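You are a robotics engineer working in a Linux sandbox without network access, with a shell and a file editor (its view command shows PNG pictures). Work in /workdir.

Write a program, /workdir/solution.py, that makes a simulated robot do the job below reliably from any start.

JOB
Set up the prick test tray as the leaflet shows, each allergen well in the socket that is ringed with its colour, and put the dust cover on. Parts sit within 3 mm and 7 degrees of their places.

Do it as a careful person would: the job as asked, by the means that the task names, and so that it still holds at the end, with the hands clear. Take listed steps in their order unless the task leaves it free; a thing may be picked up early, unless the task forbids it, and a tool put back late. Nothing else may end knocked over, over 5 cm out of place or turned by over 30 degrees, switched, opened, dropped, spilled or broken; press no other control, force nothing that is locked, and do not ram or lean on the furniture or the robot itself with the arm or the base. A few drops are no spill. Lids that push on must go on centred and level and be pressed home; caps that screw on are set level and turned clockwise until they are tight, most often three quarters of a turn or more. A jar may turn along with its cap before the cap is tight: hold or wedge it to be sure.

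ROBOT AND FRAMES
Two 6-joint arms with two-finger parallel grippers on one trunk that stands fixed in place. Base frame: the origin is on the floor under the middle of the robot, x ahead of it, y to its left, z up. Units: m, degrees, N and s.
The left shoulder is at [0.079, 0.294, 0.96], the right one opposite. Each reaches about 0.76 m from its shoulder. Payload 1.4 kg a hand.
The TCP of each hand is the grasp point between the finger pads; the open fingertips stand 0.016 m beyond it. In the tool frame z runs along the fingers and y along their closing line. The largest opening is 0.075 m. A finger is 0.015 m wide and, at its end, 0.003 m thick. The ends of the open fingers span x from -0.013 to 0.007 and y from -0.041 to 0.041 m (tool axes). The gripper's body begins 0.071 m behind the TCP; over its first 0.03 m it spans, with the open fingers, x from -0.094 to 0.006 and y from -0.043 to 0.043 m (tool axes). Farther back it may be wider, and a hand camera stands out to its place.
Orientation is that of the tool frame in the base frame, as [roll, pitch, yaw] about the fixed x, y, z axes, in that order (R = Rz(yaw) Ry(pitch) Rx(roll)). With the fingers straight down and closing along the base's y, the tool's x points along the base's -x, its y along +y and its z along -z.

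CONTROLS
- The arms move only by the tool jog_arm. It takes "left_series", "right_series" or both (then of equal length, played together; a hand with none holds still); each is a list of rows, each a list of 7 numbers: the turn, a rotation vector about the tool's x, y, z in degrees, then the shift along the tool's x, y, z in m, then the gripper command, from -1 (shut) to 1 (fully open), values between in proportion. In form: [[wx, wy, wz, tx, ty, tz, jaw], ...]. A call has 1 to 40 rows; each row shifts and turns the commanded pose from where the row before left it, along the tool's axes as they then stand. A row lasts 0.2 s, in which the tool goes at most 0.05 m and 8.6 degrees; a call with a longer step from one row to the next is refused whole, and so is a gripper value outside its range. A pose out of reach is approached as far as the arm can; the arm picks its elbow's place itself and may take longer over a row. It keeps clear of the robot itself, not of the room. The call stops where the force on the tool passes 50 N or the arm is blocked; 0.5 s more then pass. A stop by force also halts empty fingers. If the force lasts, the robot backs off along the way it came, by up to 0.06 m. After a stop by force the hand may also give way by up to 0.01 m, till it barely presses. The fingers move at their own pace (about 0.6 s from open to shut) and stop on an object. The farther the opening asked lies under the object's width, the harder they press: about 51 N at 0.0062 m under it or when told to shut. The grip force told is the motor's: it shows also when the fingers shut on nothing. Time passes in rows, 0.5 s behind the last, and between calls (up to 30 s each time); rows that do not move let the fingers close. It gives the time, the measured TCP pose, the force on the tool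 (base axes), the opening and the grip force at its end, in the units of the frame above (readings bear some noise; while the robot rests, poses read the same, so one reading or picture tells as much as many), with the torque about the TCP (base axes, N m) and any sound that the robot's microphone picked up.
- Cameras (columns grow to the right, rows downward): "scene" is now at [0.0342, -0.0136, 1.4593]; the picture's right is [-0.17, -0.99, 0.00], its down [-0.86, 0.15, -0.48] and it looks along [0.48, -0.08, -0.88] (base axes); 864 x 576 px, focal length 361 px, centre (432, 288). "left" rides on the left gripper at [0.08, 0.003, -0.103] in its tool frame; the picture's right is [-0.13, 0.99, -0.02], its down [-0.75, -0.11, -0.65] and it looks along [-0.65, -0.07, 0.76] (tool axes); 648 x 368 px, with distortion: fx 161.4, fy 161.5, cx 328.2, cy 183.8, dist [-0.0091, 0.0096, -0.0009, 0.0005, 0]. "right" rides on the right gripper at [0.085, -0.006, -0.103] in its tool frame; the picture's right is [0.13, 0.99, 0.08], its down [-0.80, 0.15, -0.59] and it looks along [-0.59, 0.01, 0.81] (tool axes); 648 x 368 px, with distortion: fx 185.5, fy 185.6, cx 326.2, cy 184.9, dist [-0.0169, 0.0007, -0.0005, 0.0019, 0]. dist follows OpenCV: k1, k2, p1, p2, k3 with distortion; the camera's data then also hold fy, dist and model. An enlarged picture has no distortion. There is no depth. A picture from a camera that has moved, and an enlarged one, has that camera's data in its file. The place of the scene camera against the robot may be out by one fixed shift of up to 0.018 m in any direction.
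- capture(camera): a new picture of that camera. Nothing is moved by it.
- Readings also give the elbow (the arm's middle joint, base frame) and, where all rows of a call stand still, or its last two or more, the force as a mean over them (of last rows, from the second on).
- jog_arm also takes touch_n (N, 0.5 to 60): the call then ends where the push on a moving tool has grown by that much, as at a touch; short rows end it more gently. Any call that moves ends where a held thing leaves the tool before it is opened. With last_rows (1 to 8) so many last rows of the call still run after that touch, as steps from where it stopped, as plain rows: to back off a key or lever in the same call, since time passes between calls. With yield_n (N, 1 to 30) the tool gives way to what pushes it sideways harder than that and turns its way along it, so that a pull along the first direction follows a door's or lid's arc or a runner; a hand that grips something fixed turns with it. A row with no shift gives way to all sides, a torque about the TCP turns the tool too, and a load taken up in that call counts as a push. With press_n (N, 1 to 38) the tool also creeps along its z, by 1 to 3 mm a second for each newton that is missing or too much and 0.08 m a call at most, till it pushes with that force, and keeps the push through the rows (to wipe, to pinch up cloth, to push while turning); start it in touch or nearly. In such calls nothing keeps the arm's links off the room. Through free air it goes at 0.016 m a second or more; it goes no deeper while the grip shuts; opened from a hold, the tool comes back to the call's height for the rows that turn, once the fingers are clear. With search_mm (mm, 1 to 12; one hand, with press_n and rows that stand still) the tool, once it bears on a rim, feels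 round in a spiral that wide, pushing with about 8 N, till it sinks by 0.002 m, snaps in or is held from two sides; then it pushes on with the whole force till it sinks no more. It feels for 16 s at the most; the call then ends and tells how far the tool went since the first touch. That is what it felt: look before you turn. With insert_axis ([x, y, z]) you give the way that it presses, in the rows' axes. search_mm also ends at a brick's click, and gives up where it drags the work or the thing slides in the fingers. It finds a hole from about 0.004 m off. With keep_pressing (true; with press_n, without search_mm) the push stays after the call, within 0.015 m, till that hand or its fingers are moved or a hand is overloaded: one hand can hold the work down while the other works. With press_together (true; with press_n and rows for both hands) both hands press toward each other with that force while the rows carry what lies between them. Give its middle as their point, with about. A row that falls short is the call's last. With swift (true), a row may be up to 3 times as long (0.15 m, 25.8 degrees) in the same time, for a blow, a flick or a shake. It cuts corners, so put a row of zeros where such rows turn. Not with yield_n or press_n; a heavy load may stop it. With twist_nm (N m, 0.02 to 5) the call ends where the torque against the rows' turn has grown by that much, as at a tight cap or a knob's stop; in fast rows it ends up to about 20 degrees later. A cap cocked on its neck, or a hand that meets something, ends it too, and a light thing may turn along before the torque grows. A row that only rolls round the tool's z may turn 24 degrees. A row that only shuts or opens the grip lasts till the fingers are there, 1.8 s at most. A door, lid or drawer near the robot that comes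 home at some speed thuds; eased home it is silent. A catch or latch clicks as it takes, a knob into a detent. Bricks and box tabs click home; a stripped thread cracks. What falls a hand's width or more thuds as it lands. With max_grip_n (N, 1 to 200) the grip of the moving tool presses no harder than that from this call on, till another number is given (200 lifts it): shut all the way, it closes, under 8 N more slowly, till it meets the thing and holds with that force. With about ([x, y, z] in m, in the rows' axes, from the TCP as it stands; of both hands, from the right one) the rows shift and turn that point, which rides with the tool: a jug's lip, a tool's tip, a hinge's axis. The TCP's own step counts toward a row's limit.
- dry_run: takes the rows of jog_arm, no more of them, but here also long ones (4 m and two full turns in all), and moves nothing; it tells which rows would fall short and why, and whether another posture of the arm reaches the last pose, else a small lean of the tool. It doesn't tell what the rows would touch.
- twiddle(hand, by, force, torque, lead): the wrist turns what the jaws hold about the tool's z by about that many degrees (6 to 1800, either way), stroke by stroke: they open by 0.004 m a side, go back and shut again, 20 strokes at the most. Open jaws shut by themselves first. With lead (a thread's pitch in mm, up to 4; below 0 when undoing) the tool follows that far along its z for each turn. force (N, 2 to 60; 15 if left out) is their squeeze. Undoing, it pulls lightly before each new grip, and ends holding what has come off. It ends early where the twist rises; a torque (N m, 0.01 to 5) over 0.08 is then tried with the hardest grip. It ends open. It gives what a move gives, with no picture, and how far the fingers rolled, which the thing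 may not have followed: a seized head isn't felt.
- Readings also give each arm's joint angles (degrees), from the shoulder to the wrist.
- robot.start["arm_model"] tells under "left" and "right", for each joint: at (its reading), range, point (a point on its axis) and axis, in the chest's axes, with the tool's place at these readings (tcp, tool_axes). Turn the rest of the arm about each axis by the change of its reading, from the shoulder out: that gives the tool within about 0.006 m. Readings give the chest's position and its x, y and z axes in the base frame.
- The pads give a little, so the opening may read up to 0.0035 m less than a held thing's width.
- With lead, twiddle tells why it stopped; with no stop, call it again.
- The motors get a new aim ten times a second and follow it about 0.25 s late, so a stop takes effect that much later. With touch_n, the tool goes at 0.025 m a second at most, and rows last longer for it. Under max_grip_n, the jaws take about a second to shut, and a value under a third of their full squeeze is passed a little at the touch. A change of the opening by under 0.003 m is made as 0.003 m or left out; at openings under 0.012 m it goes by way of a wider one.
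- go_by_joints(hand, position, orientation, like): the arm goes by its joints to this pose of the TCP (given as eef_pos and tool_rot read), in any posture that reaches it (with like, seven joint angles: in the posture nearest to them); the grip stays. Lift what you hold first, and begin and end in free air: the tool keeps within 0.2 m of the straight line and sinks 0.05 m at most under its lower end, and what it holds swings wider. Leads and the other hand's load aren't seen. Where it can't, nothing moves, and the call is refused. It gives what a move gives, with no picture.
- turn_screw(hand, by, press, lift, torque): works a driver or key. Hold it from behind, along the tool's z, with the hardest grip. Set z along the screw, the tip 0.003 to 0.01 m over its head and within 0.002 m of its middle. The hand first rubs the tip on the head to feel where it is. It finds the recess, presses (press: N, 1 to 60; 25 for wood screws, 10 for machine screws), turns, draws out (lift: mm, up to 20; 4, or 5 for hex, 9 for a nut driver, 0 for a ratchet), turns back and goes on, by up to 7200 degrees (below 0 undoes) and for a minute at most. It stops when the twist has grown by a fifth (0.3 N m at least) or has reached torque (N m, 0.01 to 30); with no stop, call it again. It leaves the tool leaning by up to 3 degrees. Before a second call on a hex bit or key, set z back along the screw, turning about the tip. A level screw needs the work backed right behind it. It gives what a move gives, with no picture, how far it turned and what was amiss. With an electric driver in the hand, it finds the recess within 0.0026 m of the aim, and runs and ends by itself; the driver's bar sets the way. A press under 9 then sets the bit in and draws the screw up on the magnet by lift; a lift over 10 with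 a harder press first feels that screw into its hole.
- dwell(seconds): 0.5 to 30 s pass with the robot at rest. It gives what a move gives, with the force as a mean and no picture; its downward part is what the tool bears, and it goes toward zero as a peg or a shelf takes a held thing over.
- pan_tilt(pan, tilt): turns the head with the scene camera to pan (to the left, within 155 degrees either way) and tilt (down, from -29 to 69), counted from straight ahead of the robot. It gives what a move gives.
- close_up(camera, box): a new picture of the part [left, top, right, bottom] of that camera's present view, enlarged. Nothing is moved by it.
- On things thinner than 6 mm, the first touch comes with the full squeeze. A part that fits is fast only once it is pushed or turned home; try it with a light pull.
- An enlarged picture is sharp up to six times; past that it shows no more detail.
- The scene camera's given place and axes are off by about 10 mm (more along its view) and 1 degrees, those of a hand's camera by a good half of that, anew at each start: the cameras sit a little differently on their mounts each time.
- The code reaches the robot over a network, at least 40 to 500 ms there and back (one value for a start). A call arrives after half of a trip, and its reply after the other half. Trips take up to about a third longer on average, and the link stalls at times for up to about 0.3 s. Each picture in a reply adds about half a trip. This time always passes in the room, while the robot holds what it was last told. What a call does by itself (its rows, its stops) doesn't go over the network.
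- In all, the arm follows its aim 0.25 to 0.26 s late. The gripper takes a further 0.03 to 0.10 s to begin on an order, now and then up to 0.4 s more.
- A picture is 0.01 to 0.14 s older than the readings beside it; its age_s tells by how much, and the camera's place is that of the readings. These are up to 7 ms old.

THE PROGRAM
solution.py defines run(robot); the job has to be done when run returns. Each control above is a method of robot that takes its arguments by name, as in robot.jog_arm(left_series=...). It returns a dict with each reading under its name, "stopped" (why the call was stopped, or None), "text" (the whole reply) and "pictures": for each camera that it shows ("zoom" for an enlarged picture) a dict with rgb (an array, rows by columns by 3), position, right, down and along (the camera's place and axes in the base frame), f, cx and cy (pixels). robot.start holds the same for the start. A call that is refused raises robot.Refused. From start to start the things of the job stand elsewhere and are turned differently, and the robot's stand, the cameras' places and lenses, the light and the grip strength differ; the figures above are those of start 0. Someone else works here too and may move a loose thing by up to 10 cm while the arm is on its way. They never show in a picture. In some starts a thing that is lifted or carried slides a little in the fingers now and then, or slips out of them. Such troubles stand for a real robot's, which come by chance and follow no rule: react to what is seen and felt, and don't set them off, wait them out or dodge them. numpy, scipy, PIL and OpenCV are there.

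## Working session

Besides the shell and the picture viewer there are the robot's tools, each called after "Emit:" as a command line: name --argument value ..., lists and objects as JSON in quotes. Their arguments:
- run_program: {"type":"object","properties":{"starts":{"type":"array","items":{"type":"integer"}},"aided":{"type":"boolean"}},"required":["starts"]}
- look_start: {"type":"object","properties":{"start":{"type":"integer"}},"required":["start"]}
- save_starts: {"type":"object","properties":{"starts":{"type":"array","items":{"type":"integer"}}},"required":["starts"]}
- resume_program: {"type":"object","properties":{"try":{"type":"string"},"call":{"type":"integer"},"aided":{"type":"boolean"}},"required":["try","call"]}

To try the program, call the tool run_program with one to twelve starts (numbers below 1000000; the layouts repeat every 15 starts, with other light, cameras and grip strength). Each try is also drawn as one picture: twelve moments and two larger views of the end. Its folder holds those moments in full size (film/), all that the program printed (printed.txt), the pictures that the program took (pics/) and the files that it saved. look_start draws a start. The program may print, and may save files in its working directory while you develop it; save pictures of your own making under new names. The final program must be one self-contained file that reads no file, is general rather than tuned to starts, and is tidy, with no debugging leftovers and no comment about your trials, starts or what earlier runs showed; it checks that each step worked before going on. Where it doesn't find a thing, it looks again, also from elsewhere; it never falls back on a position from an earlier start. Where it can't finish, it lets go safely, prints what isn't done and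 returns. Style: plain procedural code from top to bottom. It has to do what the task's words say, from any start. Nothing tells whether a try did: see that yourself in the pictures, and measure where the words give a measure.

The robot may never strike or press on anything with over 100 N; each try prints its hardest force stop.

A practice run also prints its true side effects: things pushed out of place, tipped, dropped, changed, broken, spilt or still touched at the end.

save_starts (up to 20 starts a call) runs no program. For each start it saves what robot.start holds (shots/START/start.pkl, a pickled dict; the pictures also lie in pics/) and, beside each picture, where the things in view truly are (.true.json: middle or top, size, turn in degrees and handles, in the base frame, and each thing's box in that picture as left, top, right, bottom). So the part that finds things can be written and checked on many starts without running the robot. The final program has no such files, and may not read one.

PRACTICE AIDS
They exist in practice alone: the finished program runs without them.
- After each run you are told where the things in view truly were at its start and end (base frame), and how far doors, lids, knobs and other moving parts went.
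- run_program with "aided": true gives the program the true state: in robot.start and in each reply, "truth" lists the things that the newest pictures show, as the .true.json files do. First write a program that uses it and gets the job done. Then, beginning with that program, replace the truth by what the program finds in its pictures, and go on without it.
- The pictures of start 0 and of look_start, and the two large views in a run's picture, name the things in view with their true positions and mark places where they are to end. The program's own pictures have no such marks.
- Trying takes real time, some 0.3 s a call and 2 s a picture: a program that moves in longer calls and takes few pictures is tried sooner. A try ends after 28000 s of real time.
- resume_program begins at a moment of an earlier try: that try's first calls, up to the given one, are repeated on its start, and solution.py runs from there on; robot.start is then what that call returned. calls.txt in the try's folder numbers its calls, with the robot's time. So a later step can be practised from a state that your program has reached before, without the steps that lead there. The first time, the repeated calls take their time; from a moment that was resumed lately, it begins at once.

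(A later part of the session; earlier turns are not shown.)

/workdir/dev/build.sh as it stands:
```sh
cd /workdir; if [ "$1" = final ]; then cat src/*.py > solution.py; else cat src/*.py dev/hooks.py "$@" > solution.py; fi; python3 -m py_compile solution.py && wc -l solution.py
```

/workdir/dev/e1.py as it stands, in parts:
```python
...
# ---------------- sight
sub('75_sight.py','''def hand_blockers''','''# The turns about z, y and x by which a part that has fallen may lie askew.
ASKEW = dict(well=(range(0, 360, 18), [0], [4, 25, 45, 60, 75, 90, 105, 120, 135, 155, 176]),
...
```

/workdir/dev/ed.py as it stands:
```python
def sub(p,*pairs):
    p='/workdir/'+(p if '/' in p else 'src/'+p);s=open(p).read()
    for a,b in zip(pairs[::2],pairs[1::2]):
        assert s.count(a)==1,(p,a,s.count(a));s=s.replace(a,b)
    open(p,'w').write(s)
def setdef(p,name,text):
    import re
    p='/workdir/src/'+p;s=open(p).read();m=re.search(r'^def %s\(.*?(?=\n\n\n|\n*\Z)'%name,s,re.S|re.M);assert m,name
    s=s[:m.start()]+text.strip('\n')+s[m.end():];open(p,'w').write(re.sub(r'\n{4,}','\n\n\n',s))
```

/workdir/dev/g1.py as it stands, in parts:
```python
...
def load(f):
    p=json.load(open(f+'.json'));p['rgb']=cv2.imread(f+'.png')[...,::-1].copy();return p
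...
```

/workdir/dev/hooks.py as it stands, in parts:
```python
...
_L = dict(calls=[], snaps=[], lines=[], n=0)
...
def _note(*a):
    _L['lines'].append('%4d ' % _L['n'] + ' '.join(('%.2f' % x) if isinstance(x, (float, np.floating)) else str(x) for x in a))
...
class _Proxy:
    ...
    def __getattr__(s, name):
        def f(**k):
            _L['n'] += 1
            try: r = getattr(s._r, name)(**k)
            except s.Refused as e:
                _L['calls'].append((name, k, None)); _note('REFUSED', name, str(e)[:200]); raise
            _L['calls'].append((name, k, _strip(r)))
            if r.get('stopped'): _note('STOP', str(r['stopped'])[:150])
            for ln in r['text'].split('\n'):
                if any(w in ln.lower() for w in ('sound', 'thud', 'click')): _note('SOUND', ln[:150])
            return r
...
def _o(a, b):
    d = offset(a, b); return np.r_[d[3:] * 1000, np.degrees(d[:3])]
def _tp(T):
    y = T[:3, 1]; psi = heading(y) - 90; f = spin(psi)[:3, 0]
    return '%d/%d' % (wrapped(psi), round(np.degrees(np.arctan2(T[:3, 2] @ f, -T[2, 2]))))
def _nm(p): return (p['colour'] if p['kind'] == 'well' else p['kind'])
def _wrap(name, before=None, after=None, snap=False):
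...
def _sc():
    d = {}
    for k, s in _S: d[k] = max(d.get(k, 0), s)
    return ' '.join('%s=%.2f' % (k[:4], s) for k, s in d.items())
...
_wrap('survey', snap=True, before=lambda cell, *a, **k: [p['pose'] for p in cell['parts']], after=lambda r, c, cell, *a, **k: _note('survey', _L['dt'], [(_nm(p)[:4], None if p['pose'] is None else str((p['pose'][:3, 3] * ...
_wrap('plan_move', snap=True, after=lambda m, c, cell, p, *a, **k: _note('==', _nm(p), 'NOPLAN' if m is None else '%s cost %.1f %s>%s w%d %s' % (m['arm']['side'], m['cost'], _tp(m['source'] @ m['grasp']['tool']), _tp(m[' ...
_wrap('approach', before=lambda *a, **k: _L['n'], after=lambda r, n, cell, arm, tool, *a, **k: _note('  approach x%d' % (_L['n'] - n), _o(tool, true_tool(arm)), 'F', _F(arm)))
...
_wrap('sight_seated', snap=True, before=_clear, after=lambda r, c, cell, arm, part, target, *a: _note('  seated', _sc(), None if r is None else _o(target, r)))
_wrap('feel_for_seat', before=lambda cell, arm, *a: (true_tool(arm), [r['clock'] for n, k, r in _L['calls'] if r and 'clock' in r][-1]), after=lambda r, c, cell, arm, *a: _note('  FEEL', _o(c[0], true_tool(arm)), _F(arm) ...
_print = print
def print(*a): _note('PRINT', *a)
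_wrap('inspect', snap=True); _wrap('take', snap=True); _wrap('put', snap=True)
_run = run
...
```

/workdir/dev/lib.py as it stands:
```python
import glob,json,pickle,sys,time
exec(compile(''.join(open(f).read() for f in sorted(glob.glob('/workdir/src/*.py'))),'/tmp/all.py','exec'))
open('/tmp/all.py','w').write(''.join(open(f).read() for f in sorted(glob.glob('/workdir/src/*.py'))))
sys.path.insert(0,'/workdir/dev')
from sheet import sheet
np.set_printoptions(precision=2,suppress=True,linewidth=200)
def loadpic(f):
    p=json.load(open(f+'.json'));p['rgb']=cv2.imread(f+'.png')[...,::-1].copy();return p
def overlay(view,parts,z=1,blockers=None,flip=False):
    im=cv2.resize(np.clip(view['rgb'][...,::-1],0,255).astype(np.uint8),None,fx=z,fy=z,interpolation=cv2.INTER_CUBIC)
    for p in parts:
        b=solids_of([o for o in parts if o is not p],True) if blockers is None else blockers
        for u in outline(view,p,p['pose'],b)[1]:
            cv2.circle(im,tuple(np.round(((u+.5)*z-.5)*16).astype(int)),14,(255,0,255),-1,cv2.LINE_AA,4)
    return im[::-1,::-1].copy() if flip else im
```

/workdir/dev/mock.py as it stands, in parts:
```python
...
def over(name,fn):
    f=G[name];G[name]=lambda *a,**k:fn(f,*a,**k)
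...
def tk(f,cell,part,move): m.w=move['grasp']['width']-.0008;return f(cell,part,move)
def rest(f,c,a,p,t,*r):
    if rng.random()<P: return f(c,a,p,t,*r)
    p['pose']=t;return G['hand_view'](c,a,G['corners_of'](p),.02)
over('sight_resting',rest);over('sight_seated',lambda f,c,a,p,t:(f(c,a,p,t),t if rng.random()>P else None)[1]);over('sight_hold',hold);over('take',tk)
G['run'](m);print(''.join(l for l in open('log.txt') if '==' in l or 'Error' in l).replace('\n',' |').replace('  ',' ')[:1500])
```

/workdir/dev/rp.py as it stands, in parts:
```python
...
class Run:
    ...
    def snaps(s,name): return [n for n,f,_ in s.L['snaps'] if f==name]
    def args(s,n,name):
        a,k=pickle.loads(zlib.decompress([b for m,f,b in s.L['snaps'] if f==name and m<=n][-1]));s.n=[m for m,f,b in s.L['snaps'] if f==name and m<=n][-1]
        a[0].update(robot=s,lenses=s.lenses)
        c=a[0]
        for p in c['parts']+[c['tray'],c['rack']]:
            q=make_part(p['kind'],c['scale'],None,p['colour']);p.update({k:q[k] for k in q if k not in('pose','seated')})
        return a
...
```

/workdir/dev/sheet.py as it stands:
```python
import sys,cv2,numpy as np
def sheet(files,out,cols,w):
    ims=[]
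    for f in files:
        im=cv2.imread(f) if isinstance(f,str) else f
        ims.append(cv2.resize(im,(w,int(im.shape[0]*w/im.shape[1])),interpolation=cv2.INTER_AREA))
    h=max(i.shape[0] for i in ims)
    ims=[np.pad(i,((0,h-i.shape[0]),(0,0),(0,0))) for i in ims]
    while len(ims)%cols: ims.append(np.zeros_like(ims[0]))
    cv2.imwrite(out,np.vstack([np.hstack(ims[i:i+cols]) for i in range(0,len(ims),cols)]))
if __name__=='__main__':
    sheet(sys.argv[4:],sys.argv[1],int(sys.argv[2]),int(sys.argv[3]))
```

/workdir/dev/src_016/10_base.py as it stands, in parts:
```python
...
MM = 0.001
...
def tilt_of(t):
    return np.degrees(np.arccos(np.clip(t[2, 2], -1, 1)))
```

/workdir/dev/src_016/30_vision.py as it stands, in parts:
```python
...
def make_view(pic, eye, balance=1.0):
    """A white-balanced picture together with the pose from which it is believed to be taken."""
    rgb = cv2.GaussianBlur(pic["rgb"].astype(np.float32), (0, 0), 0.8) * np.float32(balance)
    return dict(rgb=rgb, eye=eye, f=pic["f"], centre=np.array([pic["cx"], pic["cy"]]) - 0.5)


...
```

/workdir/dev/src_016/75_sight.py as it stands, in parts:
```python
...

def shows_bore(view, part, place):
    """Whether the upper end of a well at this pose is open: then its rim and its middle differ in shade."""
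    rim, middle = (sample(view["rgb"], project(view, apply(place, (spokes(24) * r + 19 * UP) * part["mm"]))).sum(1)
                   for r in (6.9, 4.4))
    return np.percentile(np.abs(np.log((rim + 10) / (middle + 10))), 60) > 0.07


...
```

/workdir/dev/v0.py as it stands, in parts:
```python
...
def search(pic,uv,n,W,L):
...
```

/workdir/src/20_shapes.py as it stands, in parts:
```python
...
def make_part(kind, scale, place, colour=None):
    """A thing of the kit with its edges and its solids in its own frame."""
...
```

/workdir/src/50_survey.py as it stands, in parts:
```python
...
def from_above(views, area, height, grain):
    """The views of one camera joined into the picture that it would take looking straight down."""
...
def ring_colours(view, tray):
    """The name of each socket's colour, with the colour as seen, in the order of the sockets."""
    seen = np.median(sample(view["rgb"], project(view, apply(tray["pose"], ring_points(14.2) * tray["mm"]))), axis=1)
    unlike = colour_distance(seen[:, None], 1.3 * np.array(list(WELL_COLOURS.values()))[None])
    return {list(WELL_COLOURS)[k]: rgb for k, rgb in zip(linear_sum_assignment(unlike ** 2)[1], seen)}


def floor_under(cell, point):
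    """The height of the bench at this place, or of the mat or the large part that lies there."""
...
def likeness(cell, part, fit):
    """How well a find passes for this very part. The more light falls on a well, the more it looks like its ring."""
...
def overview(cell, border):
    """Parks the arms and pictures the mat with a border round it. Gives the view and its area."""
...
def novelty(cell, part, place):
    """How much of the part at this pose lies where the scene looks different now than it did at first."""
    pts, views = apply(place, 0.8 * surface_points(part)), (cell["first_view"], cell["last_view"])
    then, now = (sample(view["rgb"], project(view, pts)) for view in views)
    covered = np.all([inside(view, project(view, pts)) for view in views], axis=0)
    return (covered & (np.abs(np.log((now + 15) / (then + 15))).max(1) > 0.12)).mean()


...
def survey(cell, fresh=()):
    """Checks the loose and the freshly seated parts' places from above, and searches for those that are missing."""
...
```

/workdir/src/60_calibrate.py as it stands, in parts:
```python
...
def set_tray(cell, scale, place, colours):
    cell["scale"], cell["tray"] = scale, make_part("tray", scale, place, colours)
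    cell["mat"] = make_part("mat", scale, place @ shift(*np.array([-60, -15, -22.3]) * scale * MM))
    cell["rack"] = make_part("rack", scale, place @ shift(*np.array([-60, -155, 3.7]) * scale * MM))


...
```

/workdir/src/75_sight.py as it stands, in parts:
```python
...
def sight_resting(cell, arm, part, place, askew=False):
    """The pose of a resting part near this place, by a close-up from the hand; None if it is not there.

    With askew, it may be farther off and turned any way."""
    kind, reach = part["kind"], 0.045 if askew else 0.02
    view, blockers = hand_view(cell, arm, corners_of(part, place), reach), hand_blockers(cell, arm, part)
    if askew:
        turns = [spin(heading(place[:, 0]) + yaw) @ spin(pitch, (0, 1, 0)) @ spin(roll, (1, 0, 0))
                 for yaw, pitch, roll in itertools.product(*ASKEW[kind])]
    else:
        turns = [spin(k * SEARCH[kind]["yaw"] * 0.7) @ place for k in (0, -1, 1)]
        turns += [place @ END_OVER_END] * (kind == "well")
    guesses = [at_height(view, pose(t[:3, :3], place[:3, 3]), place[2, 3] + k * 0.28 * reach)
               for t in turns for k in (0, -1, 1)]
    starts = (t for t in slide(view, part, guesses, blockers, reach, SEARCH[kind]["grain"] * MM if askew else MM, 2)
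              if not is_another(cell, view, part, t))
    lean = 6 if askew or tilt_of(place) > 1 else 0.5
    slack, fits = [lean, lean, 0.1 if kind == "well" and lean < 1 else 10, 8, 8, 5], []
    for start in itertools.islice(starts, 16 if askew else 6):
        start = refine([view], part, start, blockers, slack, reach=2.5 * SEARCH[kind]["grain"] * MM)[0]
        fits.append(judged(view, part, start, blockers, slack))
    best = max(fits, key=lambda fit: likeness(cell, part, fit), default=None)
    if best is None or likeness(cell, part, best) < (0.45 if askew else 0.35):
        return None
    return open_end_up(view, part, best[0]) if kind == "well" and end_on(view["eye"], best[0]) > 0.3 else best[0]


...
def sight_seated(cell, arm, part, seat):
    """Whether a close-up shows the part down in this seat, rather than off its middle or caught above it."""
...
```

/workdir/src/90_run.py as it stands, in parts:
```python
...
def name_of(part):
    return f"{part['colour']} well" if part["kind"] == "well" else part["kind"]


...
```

```bash
cd /workdir/dev; cat > t9.py <<'EOF'
# offline first survey on cal/tiles.pkl
import lib
from lib import *
D=pickle.load(open('../cal/tiles.pkl','rb'));R={}
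oc=lib.candidates
def cand(*a):
    r=oc(*a);cand.r=r;return r
lib.candidates=cand;lib.park=lambda *a:0
for n,(c,tiles) in D.items():
    if len(sys.argv)>1 and str(n) not in sys.argv[1:]: continue
    lib.mosaic=lambda c,cam,eye,bal,area,tile:from_above([make_view(p,eye,bal) for p in tiles],area+[(-.01,-.02),(.04,.02)],c['mat']['pose'][2,3],.6*MM)
    s=c['scale'];col=c['tray']['colour']
    set_tray(c,s,c['tray']['pose'],list(col));c.update(obstacles=[],leaflet=180,parts=[])
    v,_=overview(c,.08);c['tray']['colour']=ring_colours(v,c['tray'])
    c['parts']=[make_part('well',s,None,k) for k in col]+[make_part(k,s,None) for k in['plate']+['applicator']*5+['cover']]
    t=time.time();survey(c);out=[]
    for p in c['parts'][:10]:
        w=sorted([(likeness(c,p,f),i) for i,f in enumerate(cand.r)])[::-1]
        out.append('%s%s %.2f/%.2f#%d'%(p['colour'][:3],'?' if p['doubtful'] else '',w[0][0],w[1][0],w[0][1]))
    print(n,'%.0fs'%(time.time()-t),' '.join(out),[p['pose'] is not None for p in c['parts']].count(False),None if c['parts'][5]['pose'] is None else (c['parts'][5]['pose'][:2,3]*1000).round());R[n]=c
if len(sys.argv)==1: pickle.dump(R,open('../cal/cells.pkl','wb'))
EOF
python3 t9.py
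```

```text
0 27s red 0.81/0.54#3 bro 0.85/0.68#8 gre 0.75/0.39#7 ora 0.81/0.67#0 bla 0.87/0.54#2 whi? 0.60/0.55#9 blu 0.85/0.41#6 yel 0.84/0.70#5 pin 0.89/0.67#4 pur 0.86/0.57#1 0 [538. 288.]
1 24s red 0.71/0.58#1 bro? 0.65/0.57#5 gre 0.77/0.39#4 ora 0.74/0.58#2 bla 0.83/0.63#6 whi 0.83/0.54#8 blu 0.88/0.39#0 yel 0.64/0.58#3 pin 0.84/0.51#5 pur 0.82/0.53#7 0 [292. 217.]
4 24s red 0.85/0.63#3 bro 0.79/0.68#0 gre 0.84/0.46#5 ora 0.77/0.67#2 bla 0.82/0.51#7 whi? 0.76/0.56#9 blu 0.85/0.49#4 yel 0.74/0.64#1 pin 0.90/0.58#6 pur 0.90/0.63#8 0 [224. 198.]
5 24s red 0.62/0.56#3 bro 0.86/0.61#0 gre? 0.72/0.38#9 ora? 0.80/0.58#8 bla 0.78/0.56#4 whi 0.82/0.50#7 blu 0.63/0.44#2 yel 0.61/0.60#8 pin 0.86/0.57#6 pur 0.86/0.54#1 0 [259. 247.]
6 24s red 0.75/0.64#0 bro 0.83/0.68#3 gre? 0.73/0.39#9 ora 0.83/0.68#1 bla 0.84/0.59#7 whi 0.81/0.68#8 blu 0.83/0.43#5 yel 0.81/0.65#2 pin 0.90/0.54#6 pur 0.79/0.62#4 0 [327. 166.]
8 32s red 0.76/0.59#3 bro 0.80/0.67#4 gre 0.68/0.39#7 ora 0.82/0.64#1 bla 0.84/0.63#9 whi 0.86/0.64#8 blu 0.81/0.37#6 yel 0.74/0.68#0 pin 0.84/0.56#5 pur 0.79/0.53#2 0 [416. 343.]
9 25s red 0.76/0.55#0 bro 0.78/0.66#6 gre 0.82/0.38#7 ora 0.78/0.61#2 bla 0.85/0.70#5 whi 0.81/0.49#9 blu 0.86/0.39#1 yel 0.65/0.64#2 pin 0.84/0.55#8 pur 0.84/0.53#4 0 [605.  23.]
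10 27s red 0.79/0.53#2 bro 0.87/0.68#3 gre 0.85/0.46#6 ora? 0.62/0.57#0 bla 0.87/0.56#5 whi 0.77/0.60#8 blu 0.77/0.38#7 yel 0.78/0.48#0 pin 0.91/0.56#1 pur 0.76/0.60#4 0 [284. 181.]
11 32s red 0.84/0.61#3 bro 0.79/0.63#7 gre 0.78/0.39#6 ora 0.78/0.71#0 bla 0.87/0.65#1 whi 0.86/0.60#8 blu 0.77/0.40#4 yel 0.80/0.62#2 pin 0.86/0.59#5 pur? 0.84/0.54#9 0 [610.  52.]
13 25s red 0.72/0.54#2 bro 0.82/0.63#6 gre 0.90/0.43#3 ora 0.74/0.61#5 bla 0.83/0.65#4 whi 0.85/0.55#8 blu 0.86/0.42#1 yel 0.78/0.58#0 pin 0.87/0.56#9 pur 0.87/0.54#7 0 [435. 209.]
```

```bash
cd /workdir/dev; sed -i "s/not in('pose','seated')/not in('pose','seated','doubtful')/" rp.py; cat > s4.py <<'EOF'
# regression of sight_resting / sight_seated on a run
from rp import *
import lib
S=[];_r=lib.refine
def ref(v,p,*a,**k):
    r=_r(v,p,*a,**k);S.append((p['kind'],r[1],r[0]));return r
lib.refine=ref
for name in sys.argv[1:]:
    R=Run(name);o=[]
    for n in R.snaps('sight_seated'):
        cell,arm,part,seat=R.args(n,'sight_seated');S.clear();r=sight_seated(cell,arm,part,seat);s=[x[1] for x in S if x[0]==part['kind']]
        if not r or s[0]<.6 or max(s)>s[0]+.05: o.append('%d %s %s %.2f/%.2f'%(n+1,name_of(part)[:5],r,s[0],max(s[1:])))
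    print(name,'SEATED',' | '.join(o));o=[]
    for n in R.snaps('sight_resting'):
        cell,arm,part,place=R.args(n,'sight_resting')[:4];t=time.time();S.clear();r=sight_resting(cell,arm,part,place);t=time.time()-t;s=max([x[1] for x in S],default=0)
        cell,arm,part,place=R.args(n,'sight_resting')[:4];u=time.time();q=sight_resting(cell,arm,part,place,True) if n%3==0 or part['kind'] in('plate','cover') else r;u=time.time()-u
        bad=r is None or q is None or abs(q-r)[:3,3].max()>.002 or q[:3,2]@r[:3,2]<.998 or abs(r-place)[:3,3].max()>.006 or s<.6
        if bad: o.append('%d %s %.2f %s askew %s %.1f/%.1fs'%(n+1,name_of(part)[:5],s,None if r is None else ((r-place)[:3,3]*1000).round(),None if q is None else (((q-place)[:3,3]*1000).round(),round(tilt_of(q))),t,u))
    print(name,'RESTING','\n   '.join(o))
EOF
python3 s4.py 016_start2 016_start9 016_start1 016_start8 016_start4
```

```text
016_start2 SEATED 451 appli True 0.60/0.61 | 473 appli False 0.64/0.72
016_start2 RESTING 168 black 0.71 [-5.  3.  9.] askew (array([-5.,  3.,  9.]), 0) 0.4/0.0s
   200 black 0.74 [-4.  3.  9.] askew (array([-4.,  3.,  9.]), 0) 0.3/0.0s
016_start9 SEATED 
016_start9 RESTING 
016_start1 SEATED 365 appli True 0.65/0.72
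016_start1 RESTING 61 red w 0.80 [-1. -0.  2.] askew (array([-2.,  2.,  4.]), 1) 0.3/4.1s
016_start8 SEATED 113 green True 0.73/0.78
016_start8 RESTING 
016_start4 SEATED 176 black True 0.62/0.77 | 254 white False 0.39/0.39
016_start4 RESTING 181 white 0.80 [-1.  1.  7.] askew (array([-1.,  1.,  7.]), 91) 0.3/4.4s
   187 white 0.88 [ 8. -5.  4.] askew (array([ 8., -5.,  4.]), 88) 0.3/4.2s
   209 white 0.34 None askew None 0.3/0.0s
   221 white 0.58 [-10.  -3. -10.] askew (array([-10.,  -3., -10.]), 87) 0.2/0.0s
   266 white 0.33 [ -4. -14.   8.] askew (array([ -4., -14.,   8.]), 180) 0.3/0.0s
   278 white 0.10 None askew None 0.3/0.0s
   290 white 0.06 None askew None 0.3/0.0s
```

```bash
cd /workdir/dev; cat > e2.py <<'EOF'
from ed import *
sub('75_sight.py','''    best = max(fits, key=lambda fit: likeness(cell, part, fit), default=None)
''','''    fits = [fit for fit in fits if kind != "well" or fit[0][2, 3] > floor_under(cell, fit[0][:3, 3]) - 5 * MM]
    best = max(fits, key=lambda fit: likeness(cell, part, fit), default=None)
''')
s=open('hooks.py').read()
import re
def line(key,new):
    global s
    m=re.search(r"^_wrap\('%s'.*$"%key,s,re.M);s=s[:m.start()]+new+s[m.end():]
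line('plan_move','''def _mv(m): return 'NOPLAN' if m is None else '%s %s>%s w%d c%.1f %s' % (m['arm']['side'], 'held' if m.get('source') is None else _tp(m['source'] @ m['grasp']['tool']), _tp(m['target'] @ m['grasp']['tool']), m['grasp']['width'] * 1000, m['grasp']['cost'], '' if m['final'] else 'stopover t%d' % round(tilt_of(m['target'])))
def _clock(): return [r['clock'] for n, k, r in _L['calls'] if r and 'clock' in r][-1]
def _truth(p, t):
    nm = dict(well='well', plate='plate', applicator='applicator', cover='cover')[p['kind']]
    for n, k, r in _L['calls'][::-1][:1]:
        c = [x for x in (r or {}).get('truth') or [] if nm in x['name'] and 'centre' in x]
        if c:
            x = min(c, key=lambda x: np.linalg.norm(x['centre'] - t[:3, 3])); return 'TRUE %s t%s' % ((np.array(x['centre']) * 1000).round(), x.get('tilt'))
    return ''
_wrap('plan_move', snap=True, after=lambda m, c, cell, p, *a, **k: _note('==', _nm(p), _mv(m), _L['dt'], 't=%d' % _clock()))
_wrap('plan_set_down', snap=True, after=lambda m, c, cell, arm: _note('== SETDOWN', _mv(m), _L['dt']))
_wrap('candidates', after=lambda r, c, cell, view, kind, area: len(_L['calls']) > 70 and _note('  candidates', kind, len(r), _L['dt']))''')
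line('sight_resting','''_wrap('sight_resting', snap=True, before=_clear, after=lambda r, c, cell, arm, part, place, askew=False: _note('  INSPECT' if askew else '  resting', _sc(), None if r is None else _o(place, r), *([] if not askew else [arm['side'], (place if r is None else r)[:3, 3] * 1000, 't%d' % tilt_of(place if r is None else r), _truth(part, place if r is None else r)])))''')
line('shows_bore','')
line('sight_seated','''_wrap('sight_seated', snap=True, before=_clear, after=lambda r, c, cell, arm, part, target, *a: _note('  seated' if r else '  NOT SEATED', _sc(), _o(target, part['pose'])))''')
s=s.replace("_wrap('inspect', snap=True); _wrap('take', snap=True); _wrap('put', snap=True)","_wrap('inspect', snap=True); _wrap('take', snap=True); _wrap('put', snap=True); _wrap('find', snap=True); _wrap('overview', snap=True)")
s=s.replace("[l for l in _L['calls'][-1][2]['text'].split('\\n') if not l.startswith(('left', 'right', 'chest', 'head', 'clock'))]","''")
s=s.replace("if r.get('stopped'): _note","if r.get('stopped') and 'it sank' not in r['stopped']: _note")
open('hooks.py','w').write(s)
m=open('mock.py').read()
a=m.index('def rest(');b=m.index("G['run']")
m=m[:a]+'''def rest(f,c,a,p,t,**r):
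    if rng.random()<P: return f(c,a,p,t,**r)
    return t
def seat(f,c,a,p,t):
    f(c,a,p,t)
    if rng.random()>P: p.update(pose=t,seated=True,doubtful=False)
    return p['seated']
def surv(f,c,fresh=()):
    return f(c,fresh if rng.random()<P else ())
over('sight_resting',rest);over('sight_seated',seat);over('sight_hold',hold);over('take',tk);over('survey',surv)
'''+m[b:]
open('mock.py','w').write(m)
EOF
python3 e2.py; sh build.sh; (python3 mock.py 016_start1 > /tmp/m1.txt 2>&1; cat /tmp/m1.txt) ; timeout 400 python3 mock.py 016_start1 3 0.1 2>&1 | cut -c1-1200
```

```text
1751 solution.py
['The tray is set up and covered.'] calls 434 real 184 cpu 181
 57 == red left -83/30>-84/30 w19 c0.3 0.20 t=89 | 76 == brown left 84/10>45/24 w19 c2.3 stopover t76 6.49 t=0 | 92 == brown left 45/-30>-72/53 w19 c2.3 stopover t7 6.73 t=0 | 106 == brown right 12/40>72/40 w19 c0.8 0.19 t=0 | 125 == green left -71/40>-84/40 w19 c0.8 0.19 t=0 | 144 == orange right 35/30>48/30 w19 c0.3 0.20 t=0 | 163 == black left 0/40>-72/40 w19 c0.8 0.20 t=0 | 190 == white right 47/40>72/40 w19 c0.8 0.19 t=0 | 207 == blue left 47/40>36/40 w19 c0.8 0.18 t=0 | 226 == yellow left 0/30>36/30 w19 c0.3 0.17 t=0 | 243 == pink left 0/40>24/40 w19 c0.8 0.15 t=0 | 260 == purple left -11/40>-84/40 w19 c0.8 0.15 t=0 | 285 == plate left 10/20>0/20 w5 c0.1 0.13 t=0 | 310 == applicator left 1/41>-89/40 w23 c0.8 0.21 t=0 | 327 == applicator right 0/40>90/40 w23 c0.8 0.19 t=0 | 346 == applicator left -2/40>-89/40 w23 c0.8 0.19 t=0 | 365 == applicator right 0/41>90/40 w23 c0.8 0.17 t=0 | 384 == applicator right 0/31>90/30 w23 c0.3 0.12 t=0 | 409 == cover right -89/30>0/30 w43 c0.3 0.10 t=0 |
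```

```bash
cd /workdir/dev
nohup python3 mock.py 016_start1 3 0.1 > /tmp/m2.txt 2>&1 &
```

```text
(no output)
```

Emit:
run_program --starts '[0,3,5,6,7,10,11,12,13,14]' --aided true

```text
start 0: the program did not end by itself; ended at 1706 s after 608 calls; force stops 0; side effects: none; picture: runs/017_start0/film.png
truly, at the start (base frame, m): allergen well middle [0.539, 0.105, 0.762], turned -69.0 degrees; allergen well middle [0.306, -0.134, 0.754], turned -170.0 degrees; allergen well middle [0.282, 0.036, 0.754], turned -37.0 degrees; allergen well middle [0.432, 0.141, 0.762], turned -104.0 degrees; allergen well middle [0.495, 0.148, 0.762], turned 77.0 degrees; allergen well middle [0.561, 0.271, 0.745], turned -172.0 degrees; allergen well middle [0.364, 0.172, 0.762], turned -63.0 degrees; allergen well middle [0.594, 0.163, 0.762], turned -143.0 degrees; allergen well middle [0.439, 0.195, 0.762], turned 36.0 degrees; allergen well middle [0.491, 0.208, 0.762], turned -84.0 degrees; guide plate middle [0.395, -0.052, 0.768], turned -93.0 degrees; twin applicator middle [0.422, -0.202, 0.771], turned -172.0 degrees; twin applicator middle [0.456, -0.197, 0.771], turned -172.0 degrees; twin applicator middle [0.489, -0.192, 0.771], turned -172.0 degrees; twin applicator middle [0.523, -0.188, 0.771], turned -172.0 degrees; twin applicator middle [0.557, -0.183, 0.771], turned -172.0 degrees
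truly, at the end (base frame, m): allergen well middle [0.531, 0.041, 0.767], turned -148.0 degrees; allergen well middle [0.536, 0.007, 0.767], turned -91.0 degrees; allergen well middle [0.54, -0.027, 0.767], turned -40.0 degrees; allergen well middle [0.544, -0.061, 0.767], turned -137.0 degrees; allergen well middle [0.548, -0.095, 0.767], turned -116.0 degrees; allergen well middle [0.494, 0.036, 0.767], turned 78.0 degrees; allergen well middle [0.498, 0.002, 0.767], turned -16.0 degrees; allergen well middle [0.502, -0.032, 0.767], turned 160.0 degrees; allergen well middle [0.454, 0.184, 0.753], turned 79.0 degrees; allergen well middle [0.491, 0.207, 0.762], turned -85.0 degrees; guide plate middle [0.361, -0.057, 0.768], turned -63.0 degrees; twin applicator middle [0.423, -0.202, 0.771], turned -172.0 degrees; twin applicator middle [0.456, -0.198, 0.771], turned -172.0 degrees; twin applicator middle [0.49, -0.193, 0.771], turned -172.0 degrees; twin applicator middle [0.524, -0.188, 0.771], turned -172.0 degrees; twin applicator middle [0.557, -0.184, 0.771], turned -172.0 degrees

start 3: the program did not end by itself; ended at 615 s after 229 calls; force stops 0; side effects: pt yellow is still touched; picture: runs/017_start3/film.png
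truly, at the start (base frame, m): allergen well middle [0.312, 0.325, 0.748], turned -96.0 degrees; allergen well middle [0.579, 0.049, 0.756], turned -89.0 degrees; allergen well middle [0.281, 0.185, 0.748], turned -68.0 degrees; allergen well middle [0.55, 0.206, 0.756], turned 2.0 degrees; allergen well middle [0.265, -0.08, 0.748], turned -37.0 degrees; allergen well middle [0.289, 0.282, 0.748], turned 68.0 degrees; allergen well middle [0.281, 0.121, 0.748], turned -118.0 degrees; allergen well middle [0.304, 0.097, 0.756], turned 153.0 degrees; allergen well middle [0.331, 0.186, 0.756], turned 43.0 degrees; allergen well middle [0.369, 0.208, 0.756], turned 115.0 degrees; guide plate middle [0.366, 0.039, 0.762], turned 70.0 degrees; twin applicator middle [0.364, -0.115, 0.765], turned 175.0 degrees; twin applicator middle [0.397, -0.119, 0.765], turned 175.0 degrees; twin applicator middle [0.431, -0.122, 0.765], turned 175.0 degrees; twin applicator middle [0.464, -0.125, 0.765], turned 175.0 degrees; twin applicator middle [0.498, -0.128, 0.765], turned 173.0 degrees
truly, at the end (base frame, m): allergen well middle [0.526, 0.084, 0.761], turned -13.0 degrees; allergen well middle [0.522, 0.051, 0.761], turned -54.0 degrees; allergen well middle [0.519, 0.017, 0.761], turned -91.0 degrees; allergen well middle [0.515, -0.017, 0.761], turned -70.0 degrees; allergen well middle [0.513, -0.051, 0.761], turned -73.0 degrees; allergen well middle [0.488, 0.087, 0.761], turned 68.0 degrees; allergen well middle [0.484, 0.053, 0.761], turned 168.0 degrees; allergen well middle [0.483, 0.019, 0.831], turned 176.0 degrees; allergen well middle [0.363, 0.164, 0.756], turned 75.0 degrees; allergen well middle [0.369, 0.209, 0.756], turned 115.0 degrees; guide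 plate middle [0.366, 0.04, 0.762], turned 70.0 degrees; twin applicator middle [0.364, -0.115, 0.765], turned 175.0 degrees; twin applicator middle [0.397, -0.118, 0.765], turned 175.0 degrees; twin applicator middle [0.431, -0.121, 0.765], turned 175.0 degrees; twin applicator middle [0.465, -0.125, 0.765], turned 175.0 degrees; twin applicator middle [0.498, -0.128, 0.765], turned 173.0 degrees

start 5: the program did not end by itself; ended at 284 s after 116 calls; force stops 0; side effects: none; picture: runs/017_start5/film.png
truly, at the start (base frame, m): allergen well middle [0.239, 0.11, 0.774], turned -67.0 degrees; allergen well middle [0.41, 0.119, 0.774], turned -9.0 degrees; allergen well middle [0.576, -0.02, 0.758], turned 97.0 degrees; allergen well middle [0.561, 0.221, 0.758], turned -90.0 degrees; allergen well middle [0.543, -0.094, 0.774], turned 36.0 degrees; allergen well middle [0.253, 0.251, 0.766], turned -126.0 degrees; allergen well middle [0.232, -0.034, 0.766], turned -95.0 degrees; allergen well middle [0.217, 0.052, 0.766], turned -76.0 degrees; allergen well middle [0.316, 0.08, 0.774], turned -136.0 degrees; allergen well middle [0.468, 0.27, 0.766], turned 83.0 degrees; guide plate middle [0.337, -0.051, 0.78], turned 96.0 degrees; twin applicator middle [0.35, -0.186, 0.782], turned -175.0 degrees; twin applicator middle [0.383, -0.183, 0.782], turned -175.0 degrees; twin applicator middle [0.416, -0.18, 0.782], turned -175.0 degrees; twin applicator middle [0.449, -0.177, 0.782], turned 2.0 degrees; twin applicator middle [0.482, -0.174, 0.782], turned -175.0 degrees
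truly, at the end (base frame, m): allergen well middle [0.471, 0.036, 0.779], turned -65.0 degrees; allergen well middle [0.474, 0.002, 0.779], turned 74.0 degrees; allergen well middle [0.264, 0.102, 0.765], turned 138.0 degrees; allergen well middle [0.561, 0.221, 0.758], turned -90.0 degrees; allergen well middle [0.543, -0.094, 0.774], turned 36.0 degrees; allergen well middle [0.253, 0.251, 0.766], turned -126.0 degrees; allergen well middle [0.232, -0.034, 0.766], turned -95.0 degrees; allergen well middle [0.217, 0.052, 0.766], turned -76.0 degrees; allergen well middle [0.316, 0.08, 0.774], turned -136.0 degrees; allergen well middle [0.468, 0.27, 0.766], turned 83.0 degrees; guide plate middle [0.337, -0.051, 0.78], turned 96.0 degrees; twin applicator middle [0.35, -0.186, 0.782], turned -175.0 degrees; twin applicator middle [0.383, -0.183, 0.782], turned -175.0 degrees; twin applicator middle [0.416, -0.18, 0.782], turned -175.0 degrees; twin applicator middle [0.449, -0.177, 0.782], turned 2.0 degrees; twin applicator middle [0.482, -0.174, 0.782], turned -175.0 degrees

start 6: the program did not end by itself; ended at 650 s after 284 calls; force stops 0; side effects: the hand isn't clear of pt purple; picture: runs/017_start6/film.png
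truly, at the start (base frame, m): allergen well middle [0.402, 0.167, 0.76], turned 8.0 degrees; allergen well middle [0.554, 0.154, 0.76], turned 51.0 degrees; allergen well middle [0.607, 0.298, 0.744], turned 176.0 degrees; allergen well middle [0.466, 0.269, 0.76], turned 119.0 degrees; allergen well middle [0.473, 0.305, 0.752], turned -13.0 degrees; allergen well middle [0.331, 0.164, 0.76], turned 0.0 degrees; allergen well middle [0.546, 0.311, 0.752], turned 44.0 degrees; allergen well middle [0.554, 0.246, 0.76], turned 70.0 degrees; allergen well middle [0.61, 0.019, 0.76], turned -128.0 degrees; allergen well middle [0.494, 0.151, 0.76], turned -120.0 degrees; guide plate middle [0.389, 0.045, 0.766], turned 91.0 degrees; twin applicator middle [0.388, -0.115, 0.769], turned 176.0 degrees; twin applicator middle [0.422, -0.117, 0.769], turned 176.0 degrees; twin applicator middle [0.455, -0.12, 0.769], turned 176.0 degrees; twin applicator middle [0.489, -0.122, 0.769], turned 176.0 degrees; twin applicator middle [0.522, -0.125, 0.769], turned 176.0 degrees
truly, at the end (base frame, m): allergen well middle [0.544, 0.086, 0.765], turned 10.0 degrees; allergen well middle [0.543, 0.052, 0.765], turned -33.0 degrees; allergen well middle [0.54, 0.019, 0.765], turned 115.0 degrees; allergen well middle [0.538, -0.015, 0.765], turned 58.0 degrees; allergen well middle [0.536, -0.048, 0.765], turned -86.0 degrees; allergen well middle [0.508, 0.088, 0.765], turned 23.0 degrees; allergen well middle [0.506, 0.055, 0.765], turned 102.0 degrees; allergen well middle [0.503, 0.022, 0.765], turned 106.0 degrees; allergen well middle [0.501, -0.012, 0.765], turned -102.0 degrees; allergen well middle [0.498, -0.045, 0.765], turned -131.0 degrees; guide plate middle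 [0.389, 0.045, 0.766], turned 91.0 degrees; twin applicator middle [0.389, -0.115, 0.769], turned 176.0 degrees; twin applicator middle [0.422, -0.117, 0.769], turned 176.0 degrees; twin applicator middle [0.455, -0.12, 0.769], turned 176.0 degrees; twin applicator middle [0.489, -0.122, 0.769], turned 176.0 degrees; twin applicator middle [0.522, -0.125, 0.769], turned 176.0 degrees

start 7: the program did not end by itself; ended at 323 s after 131 calls; force stops 0; side effects: none; picture: runs/017_start7/film.png
truly, at the start (base frame, m): allergen well middle [0.221, 0.031, 0.773], turned -24.0 degrees; allergen well middle [0.312, 0.105, 0.773], turned 58.0 degrees; allergen well middle [0.506, 0.116, 0.773], turned -90.0 degrees; allergen well middle [0.305, 0.256, 0.766], turned -101.0 degrees; allergen well middle [0.426, 0.06, 0.773], turned 51.0 degrees; allergen well middle [0.28, 0.22, 0.773], turned 147.0 degrees; allergen well middle [0.476, 0.13, 0.773], turned -29.0 degrees; allergen well middle [0.428, 0.109, 0.773], turned 63.0 degrees; allergen well middle [0.549, 0.208, 0.766], turned 156.0 degrees; allergen well middle [0.316, 0.167, 0.773], turned 151.0 degrees; guide plate middle [0.277, -0.042, 0.78], turned 81.0 degrees; twin applicator middle [0.266, -0.188, 0.782], turned 171.0 degrees; twin applicator middle [0.299, -0.193, 0.782], turned 171.0 degrees; twin applicator middle [0.332, -0.199, 0.782], turned 171.0 degrees; twin applicator middle [0.366, -0.204, 0.782], turned 171.0 degrees; twin applicator middle [0.399, -0.209, 0.782], turned 171.0 degrees
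truly, at the end (base frame, m): allergen well middle [0.44, -0.001, 0.779], turned 131.0 degrees; allergen well middle [0.435, -0.034, 0.779], turned 44.0 degrees; allergen well middle [0.43, -0.067, 0.779], turned -139.0 degrees; allergen well middle [0.305, 0.256, 0.766], turned -101.0 degrees; allergen well middle [0.426, 0.06, 0.773], turned 51.0 degrees; allergen well middle [0.28, 0.22, 0.773], turned 147.0 degrees; allergen well middle [0.476, 0.13, 0.773], turned -29.0 degrees; allergen well middle [0.428, 0.109, 0.773], turned 63.0 degrees; allergen well middle [0.549, 0.208, 0.766], turned 156.0 degrees; allergen well middle [0.316, 0.167, 0.773], turned 151.0 degrees; guide plate middle [0.277, -0.042, 0.78], turned 81.0 degrees; twin applicator middle [0.266, -0.188, 0.782], turned 171.0 degrees; twin applicator middle [0.299, -0.193, 0.782], turned 171.0 degrees; twin applicator middle [0.332, -0.199, 0.782], turned 171.0 degrees; twin applicator middle [0.366, -0.204, 0.782], turned 171.0 degrees; twin applicator middle [0.399, -0.209, 0.782], turned 171.0 degrees

start 10: the program did not end by itself; ended at 831 s after 322 calls; force stops 0; side effects: none; picture: runs/017_start10/film.png
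truly, at the start (base frame, m): allergen well middle [0.506, 0.017, 0.769], turned 60.0 degrees; allergen well middle [0.435, 0.217, 0.769], turned -93.0 degrees; allergen well middle [0.486, 0.191, 0.769], turned -101.0 degrees; allergen well middle [0.262, 0.268, 0.753], turned 179.0 degrees; allergen well middle [0.382, 0.13, 0.769], turned -49.0 degrees; allergen well middle [0.281, 0.181, 0.769], turned -111.0 degrees; allergen well middle [0.194, 0.008, 0.761], turned -102.0 degrees; allergen well middle [0.377, 0.226, 0.769], turned -37.0 degrees; allergen well middle [0.446, 0.149, 0.769], turned 100.0 degrees; allergen well middle [0.217, 0.218, 0.769], turned 105.0 degrees; guide plate middle [0.303, -0.028, 0.776], turned 97.0 degrees; twin applicator middle [0.317, -0.179, 0.778], turned -174.0 degrees; twin applicator middle [0.352, -0.175, 0.778], turned -174.0 degrees; twin applicator middle [0.387, -0.171, 0.778], turned 3.0 degrees; twin applicator middle [0.421, -0.168, 0.778], turned -174.0 degrees; twin applicator middle [0.456, -0.164, 0.778], turned -174.0 degrees
truly, at the end (base frame, m): allergen well middle [0.439, 0.055, 0.775], turned -47.0 degrees; allergen well middle [0.443, 0.02, 0.775], turned -166.0 degrees; allergen well middle [0.447, -0.014, 0.775], turned 116.0 degrees; allergen well middle [0.451, -0.048, 0.775], turned 130.0 degrees; allergen well middle [0.455, -0.083, 0.775], turned -86.0 degrees; allergen well middle [0.401, 0.051, 0.775], turned -98.0 degrees; allergen well middle [0.405, 0.017, 0.775], turned 180.0 degrees; allergen well middle [0.408, -0.018, 0.775], turned -37.0 degrees; allergen well middle [0.412, -0.053, 0.775], turned 100.0 degrees; allergen well middle [0.416, -0.087, 0.775], turned 82.0 degrees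; guide plate middle [0.427, -0.016, 0.793], turned 96.0 degrees; twin applicator middle [0.317, -0.179, 0.778], turned -174.0 degrees; twin applicator middle [0.352, -0.175, 0.778], turned -174.0 degrees; twin applicator middle [0.387, -0.171, 0.778], turned 3.0 degrees; twin applicator middle [0.421, -0.168, 0.778], turned -174.0 degrees; twin applicator middle [0.456, -0.164, 0.778], turned -174.0 degrees

start 11: the program did not end by itself; ended at 352 s after 138 calls; force stops 0; side effects: the hand isn't clear of pt cover; picture: runs/017_start11/film.png
truly, at the start (base frame, m): allergen well middle [0.59, 0.077, 0.771], turned -84.0 degrees; allergen well middle [0.283, -0.17, 0.763], turned -155.0 degrees; allergen well middle [0.658, -0.012, 0.771], turned -14.0 degrees; allergen well middle [0.446, 0.227, 0.763], turned 101.0 degrees; allergen well middle [0.446, 0.1, 0.771], turned -120.0 degrees; allergen well middle [0.611, 0.039, 0.771], turned 171.0 degrees; allergen well middle [0.397, 0.242, 0.763], turned -12.0 degrees; allergen well middle [0.493, 0.219, 0.763], turned -124.0 degrees; allergen well middle [0.604, 0.149, 0.771], turned -48.0 degrees; allergen well middle [0.301, -0.044, 0.754], turned -102.0 degrees; guide plate middle [0.417, -0.063, 0.778], turned -108.0 degrees; twin applicator middle [0.378, -0.216, 0.78], turned 166.0 degrees; twin applicator middle [0.412, -0.225, 0.78], turned 166.0 degrees; twin applicator middle [0.447, -0.234, 0.78], turned 166.0 degrees; twin applicator middle [0.481, -0.242, 0.78], turned 166.0 degrees; twin applicator middle [0.515, -0.251, 0.78], turned 166.0 degrees
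truly, at the end (base frame, m): allergen well middle [0.577, -0.038, 0.777], turned -98.0 degrees; allergen well middle [0.569, -0.072, 0.777], turned -38.0 degrees; allergen well middle [0.56, -0.106, 0.777], turned 49.0 degrees; allergen well middle [0.551, -0.14, 0.777], turned 136.0 degrees; allergen well middle [0.446, 0.1, 0.771], turned -120.0 degrees; allergen well middle [0.611, 0.039, 0.771], turned 171.0 degrees; allergen well middle [0.397, 0.242, 0.763], turned -12.0 degrees; allergen well middle [0.493, 0.219, 0.763], turned -124.0 degrees; allergen well middle [0.604, 0.149, 0.771], turned -48.0 degrees; allergen well middle [0.301, -0.044, 0.754], turned -102.0 degrees; guide plate middle [0.417, -0.064, 0.778], turned -108.0 degrees; twin applicator middle [0.378, -0.216, 0.78], turned 166.0 degrees; twin applicator middle [0.413, -0.225, 0.78], turned 166.0 degrees; twin applicator middle [0.447, -0.234, 0.78], turned 166.0 degrees; twin applicator middle [0.481, -0.242, 0.78], turned 166.0 degrees; twin applicator middle [0.515, -0.251, 0.78], turned 166.0 degrees

start 12: the program did not end by itself; ended at 484 s after 208 calls; force stops 0; side effects: the hand isn't clear of pt blue; picture: runs/017_start12/film.png
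truly, at the start (base frame, m): allergen well middle [0.536, 0.26, 0.774], turned 28.0 degrees; allergen well middle [0.342, 0.241, 0.774], turned 136.0 degrees; allergen well middle [0.53, 0.209, 0.774], turned -12.0 degrees; allergen well middle [0.281, 0.33, 0.766], turned 50.0 degrees; allergen well middle [0.271, 0.022, 0.766], turned -59.0 degrees; allergen well middle [0.602, 0.196, 0.774], turned 111.0 degrees; allergen well middle [0.578, 0.092, 0.774], turned -70.0 degrees; allergen well middle [0.312, 0.303, 0.774], turned -123.0 degrees; allergen well middle [0.584, 0.276, 0.774], turned -50.0 degrees; allergen well middle [0.285, -0.05, 0.774], turned -165.0 degrees; guide plate middle [0.357, 0.052, 0.781], turned 93.0 degrees; twin applicator middle [0.37, -0.089, 0.783], turned -2.0 degrees; twin applicator middle [0.404, -0.091, 0.783], turned 178.0 degrees; twin applicator middle [0.438, -0.092, 0.783], turned 178.0 degrees; twin applicator middle [0.473, -0.094, 0.783], turned 178.0 degrees; twin applicator middle [0.507, -0.095, 0.783], turned 178.0 degrees
truly, at the end (base frame, m): allergen well middle [0.523, 0.122, 0.78], turned -136.0 degrees; allergen well middle [0.523, 0.087, 0.78], turned -23.0 degrees; allergen well middle [0.521, 0.053, 0.78], turned -84.0 degrees; allergen well middle [0.519, 0.019, 0.78], turned -126.0 degrees; allergen well middle [0.518, -0.016, 0.78], turned -59.0 degrees; allergen well middle [0.486, 0.123, 0.78], turned 50.0 degrees; allergen well middle [0.485, 0.089, 0.78], turned -9.0 degrees; allergen well middle [0.312, 0.303, 0.774], turned -123.0 degrees; allergen well middle [0.584, 0.276, 0.774], turned -50.0 degrees; allergen well middle [0.285, -0.05, 0.774], turned -165.0 degrees; guide plate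 middle [0.357, 0.052, 0.781], turned 93.0 degrees; twin applicator middle [0.37, -0.089, 0.783], turned -2.0 degrees; twin applicator middle [0.404, -0.091, 0.783], turned 178.0 degrees; twin applicator middle [0.438, -0.092, 0.783], turned 178.0 degrees; twin applicator middle [0.473, -0.093, 0.783], turned 178.0 degrees; twin applicator middle [0.507, -0.095, 0.783], turned 178.0 degrees

start 13: the program did not end by itself; ended at 406 s after 177 calls; force stops 0; side effects: pt white is still touched; picture: runs/017_start13/film.png
truly, at the start (base frame, m): allergen well middle [0.382, 0.147, 0.76], turned 19.0 degrees; allergen well middle [0.265, -0.222, 0.76], turned 80.0 degrees; allergen well middle [0.335, 0.088, 0.76], turned -130.0 degrees; allergen well middle [0.218, -0.076, 0.76], turned -179.0 degrees; allergen well middle [0.301, 0.169, 0.76], turned 103.0 degrees; allergen well middle [0.425, 0.212, 0.753], turned -132.0 degrees; allergen well middle [0.415, 0.12, 0.76], turned 108.0 degrees; allergen well middle [0.417, 0.07, 0.76], turned 117.0 degrees; allergen well middle [0.467, -0.231, 0.76], turned -6.0 degrees; allergen well middle [0.514, 0.078, 0.76], turned 45.0 degrees; guide plate middle [0.301, -0.076, 0.767], turned 80.0 degrees; twin applicator middle [0.302, -0.239, 0.77], turned -179.0 degrees; twin applicator middle [0.337, -0.238, 0.77], turned -179.0 degrees; twin applicator middle [0.371, -0.237, 0.77], turned -179.0 degrees; twin applicator middle [0.406, -0.236, 0.77], turned -179.0 degrees; twin applicator middle [0.44, -0.236, 0.77], turned -179.0 degrees
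truly, at the end (base frame, m): allergen well middle [0.443, -0.018, 0.766], turned -67.0 degrees; allergen well middle [0.443, -0.053, 0.766], turned 21.0 degrees; allergen well middle [0.444, -0.087, 0.766], turned 17.0 degrees; allergen well middle [0.445, -0.122, 0.766], turned 49.0 degrees; allergen well middle [0.446, -0.156, 0.766], turned 90.0 degrees; allergen well middle [0.407, -0.023, 0.817], turned 84.0 degrees; allergen well middle [0.415, 0.12, 0.76], turned 108.0 degrees; allergen well middle [0.417, 0.07, 0.76], turned 117.0 degrees; allergen well middle [0.467, -0.231, 0.76], turned -6.0 degrees; allergen well middle [0.514, 0.078, 0.76], turned 45.0 degrees; guide plate middle [0.301, -0.076, 0.767], turned 80.0 degrees; twin applicator middle [0.302, -0.239, 0.77], turned -179.0 degrees; twin applicator middle [0.337, -0.238, 0.77], turned -179.0 degrees; twin applicator middle [0.371, -0.237, 0.77], turned -179.0 degrees; twin applicator middle [0.406, -0.236, 0.77], turned -179.0 degrees; twin applicator middle [0.44, -0.236, 0.77], turned -179.0 degrees

start 14: the program did not end by itself; ended at 334 s after 154 calls; force stops 0; side effects: none; picture: runs/017_start14/film.png
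truly, at the start (base frame, m): allergen well middle [0.547, 0.131, 0.774], turned -11.0 degrees; allergen well middle [0.397, 0.29, 0.774], turned -179.0 degrees; allergen well middle [0.416, 0.233, 0.774], turned 168.0 degrees; allergen well middle [0.291, -0.107, 0.774], turned 20.0 degrees; allergen well middle [0.315, 0.261, 0.774], turned 129.0 degrees; allergen well middle [0.475, 0.192, 0.774], turned 71.0 degrees; allergen well middle [0.239, 0.172, 0.774], turned -81.0 degrees; allergen well middle [0.258, 0.25, 0.774], turned 10.0 degrees; allergen well middle [0.495, 0.259, 0.774], turned 69.0 degrees; allergen well middle [0.438, 0.264, 0.774], turned -19.0 degrees; guide plate middle [0.351, 0.024, 0.781], turned 96.0 degrees; twin applicator middle [0.383, -0.14, 0.783], turned -169.0 degrees; twin applicator middle [0.418, -0.133, 0.783], turned -169.0 degrees; twin applicator middle [0.453, -0.126, 0.783], turned -169.0 degrees; twin applicator middle [0.489, -0.119, 0.783], turned -169.0 degrees; twin applicator middle [0.524, -0.112, 0.783], turned -169.0 degrees
truly, at the end (base frame, m): allergen well middle [0.488, 0.112, 0.78], turned -106.0 degrees; allergen well middle [0.495, 0.077, 0.78], turned 98.0 degrees; allergen well middle [0.502, 0.041, 0.78], turned 47.0 degrees; allergen well middle [0.509, 0.006, 0.78], turned 80.0 degrees; allergen well middle [0.287, 0.179, 0.765], turned 157.0 degrees; allergen well middle [0.475, 0.192, 0.774], turned 71.0 degrees; allergen well middle [0.239, 0.172, 0.774], turned -81.0 degrees; allergen well middle [0.258, 0.25, 0.774], turned 10.0 degrees; allergen well middle [0.495, 0.259, 0.774], turned 69.0 degrees; allergen well middle [0.438, 0.264, 0.774], turned -19.0 degrees; guide plate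 middle [0.351, 0.024, 0.781], turned 96.0 degrees; twin applicator middle [0.383, -0.14, 0.783], turned -169.0 degrees; twin applicator middle [0.418, -0.133, 0.783], turned -169.0 degrees; twin applicator middle [0.453, -0.126, 0.783], turned -169.0 degrees; twin applicator middle [0.489, -0.119, 0.783], turned -169.0 degrees; twin applicator middle [0.524, -0.112, 0.783], turned -169.0 degrees
```

```bash
cd /workdir/runs; for s in 0 3 5 6 7 10 11 12 13 14; do echo "== $s: $(ls 017_start$s | tr '\n' ' ') | $(tail -c 200 017_start$s/printed.txt) | $(tail -2 017_start$s/calls.txt | cut -c1-60 | tr '\n' ';') $(ls 017_start$s/pics | grep -c png)"; done; cat /tmp/m2.txt | cut -c1-600; free -m; ps aux --sort=-rss | head -5 | cut -c1-150; cat /sys/fs/cgroup/memory.max /sys/fs/cgroup/memory.events 2>/dev/null; dmesg 2>/dev/null | tail -5
```

```text
== 0: calls.txt film film.png pics printed.txt solution.py  |  | 607 1704.5 s jog_arm;608 1705.5 s close_up; 174
== 3: calls.txt film film.png pics printed.txt solution.py  |  | 228 610.5 s jog_arm;229 614.4 s jog_arm; 80
== 5: calls.txt film film.png pics printed.txt solution.py  |  | 115 276.5 s jog_arm;116 283.7 s jog_arm; 49
== 6: calls.txt film film.png pics printed.txt solution.py  |  | 283 648.6 s jog_arm;284 649.5 s close_up; 95
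== 7: calls.txt film film.png pics printed.txt solution.py  |  | 130 317.7 s close_up;131 323.4 s jog_arm; 51
== 10: calls.txt film film.png pics printed.txt solution.py  |  | 321 829.4 s jog_arm;322 830.4 s close_up; 110
== 11: calls.txt film film.png pics printed.txt solution.py  |  | 137 348.8 s close_up;138 351.7 s jog_arm; 56
== 12: calls.txt film film.png pics printed.txt solution.py  |  | 207 480.6 s close_up;208 483.6 s jog_arm; 77
== 13: calls.txt film film.png pics printed.txt solution.py  |  | 176 402.6 s jog_arm;177 405.7 s jog_arm; 68
== 14: calls.txt film film.png pics printed.txt solution.py  |  | 153 333.4 s close_up;154 333.5 s close_up; 64
               total        used        free      shared  buff/cache   available
Mem:            3983         277        3789          13          81        3705
Swap:              0           0           0
USER       PID %CPU %MEM    VSZ   RSS TTY      STAT START   TIME COMMAND
root         1  0.2  0.3  65308 13316 ?        S<Ll 04:46   0:54 /process_api --firecracker-init --addr 0.0.0.0:2024 --max-ws-buffer-size 32768 --bloc
agent     5429  0.0  0.1   7112  4220 ?        R    10:10   0:00 ps aux --sort=-rss
agent     5431  0.0  0.0   7696  3460 ?        S    10:10   0:00 cut -c1-150
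```

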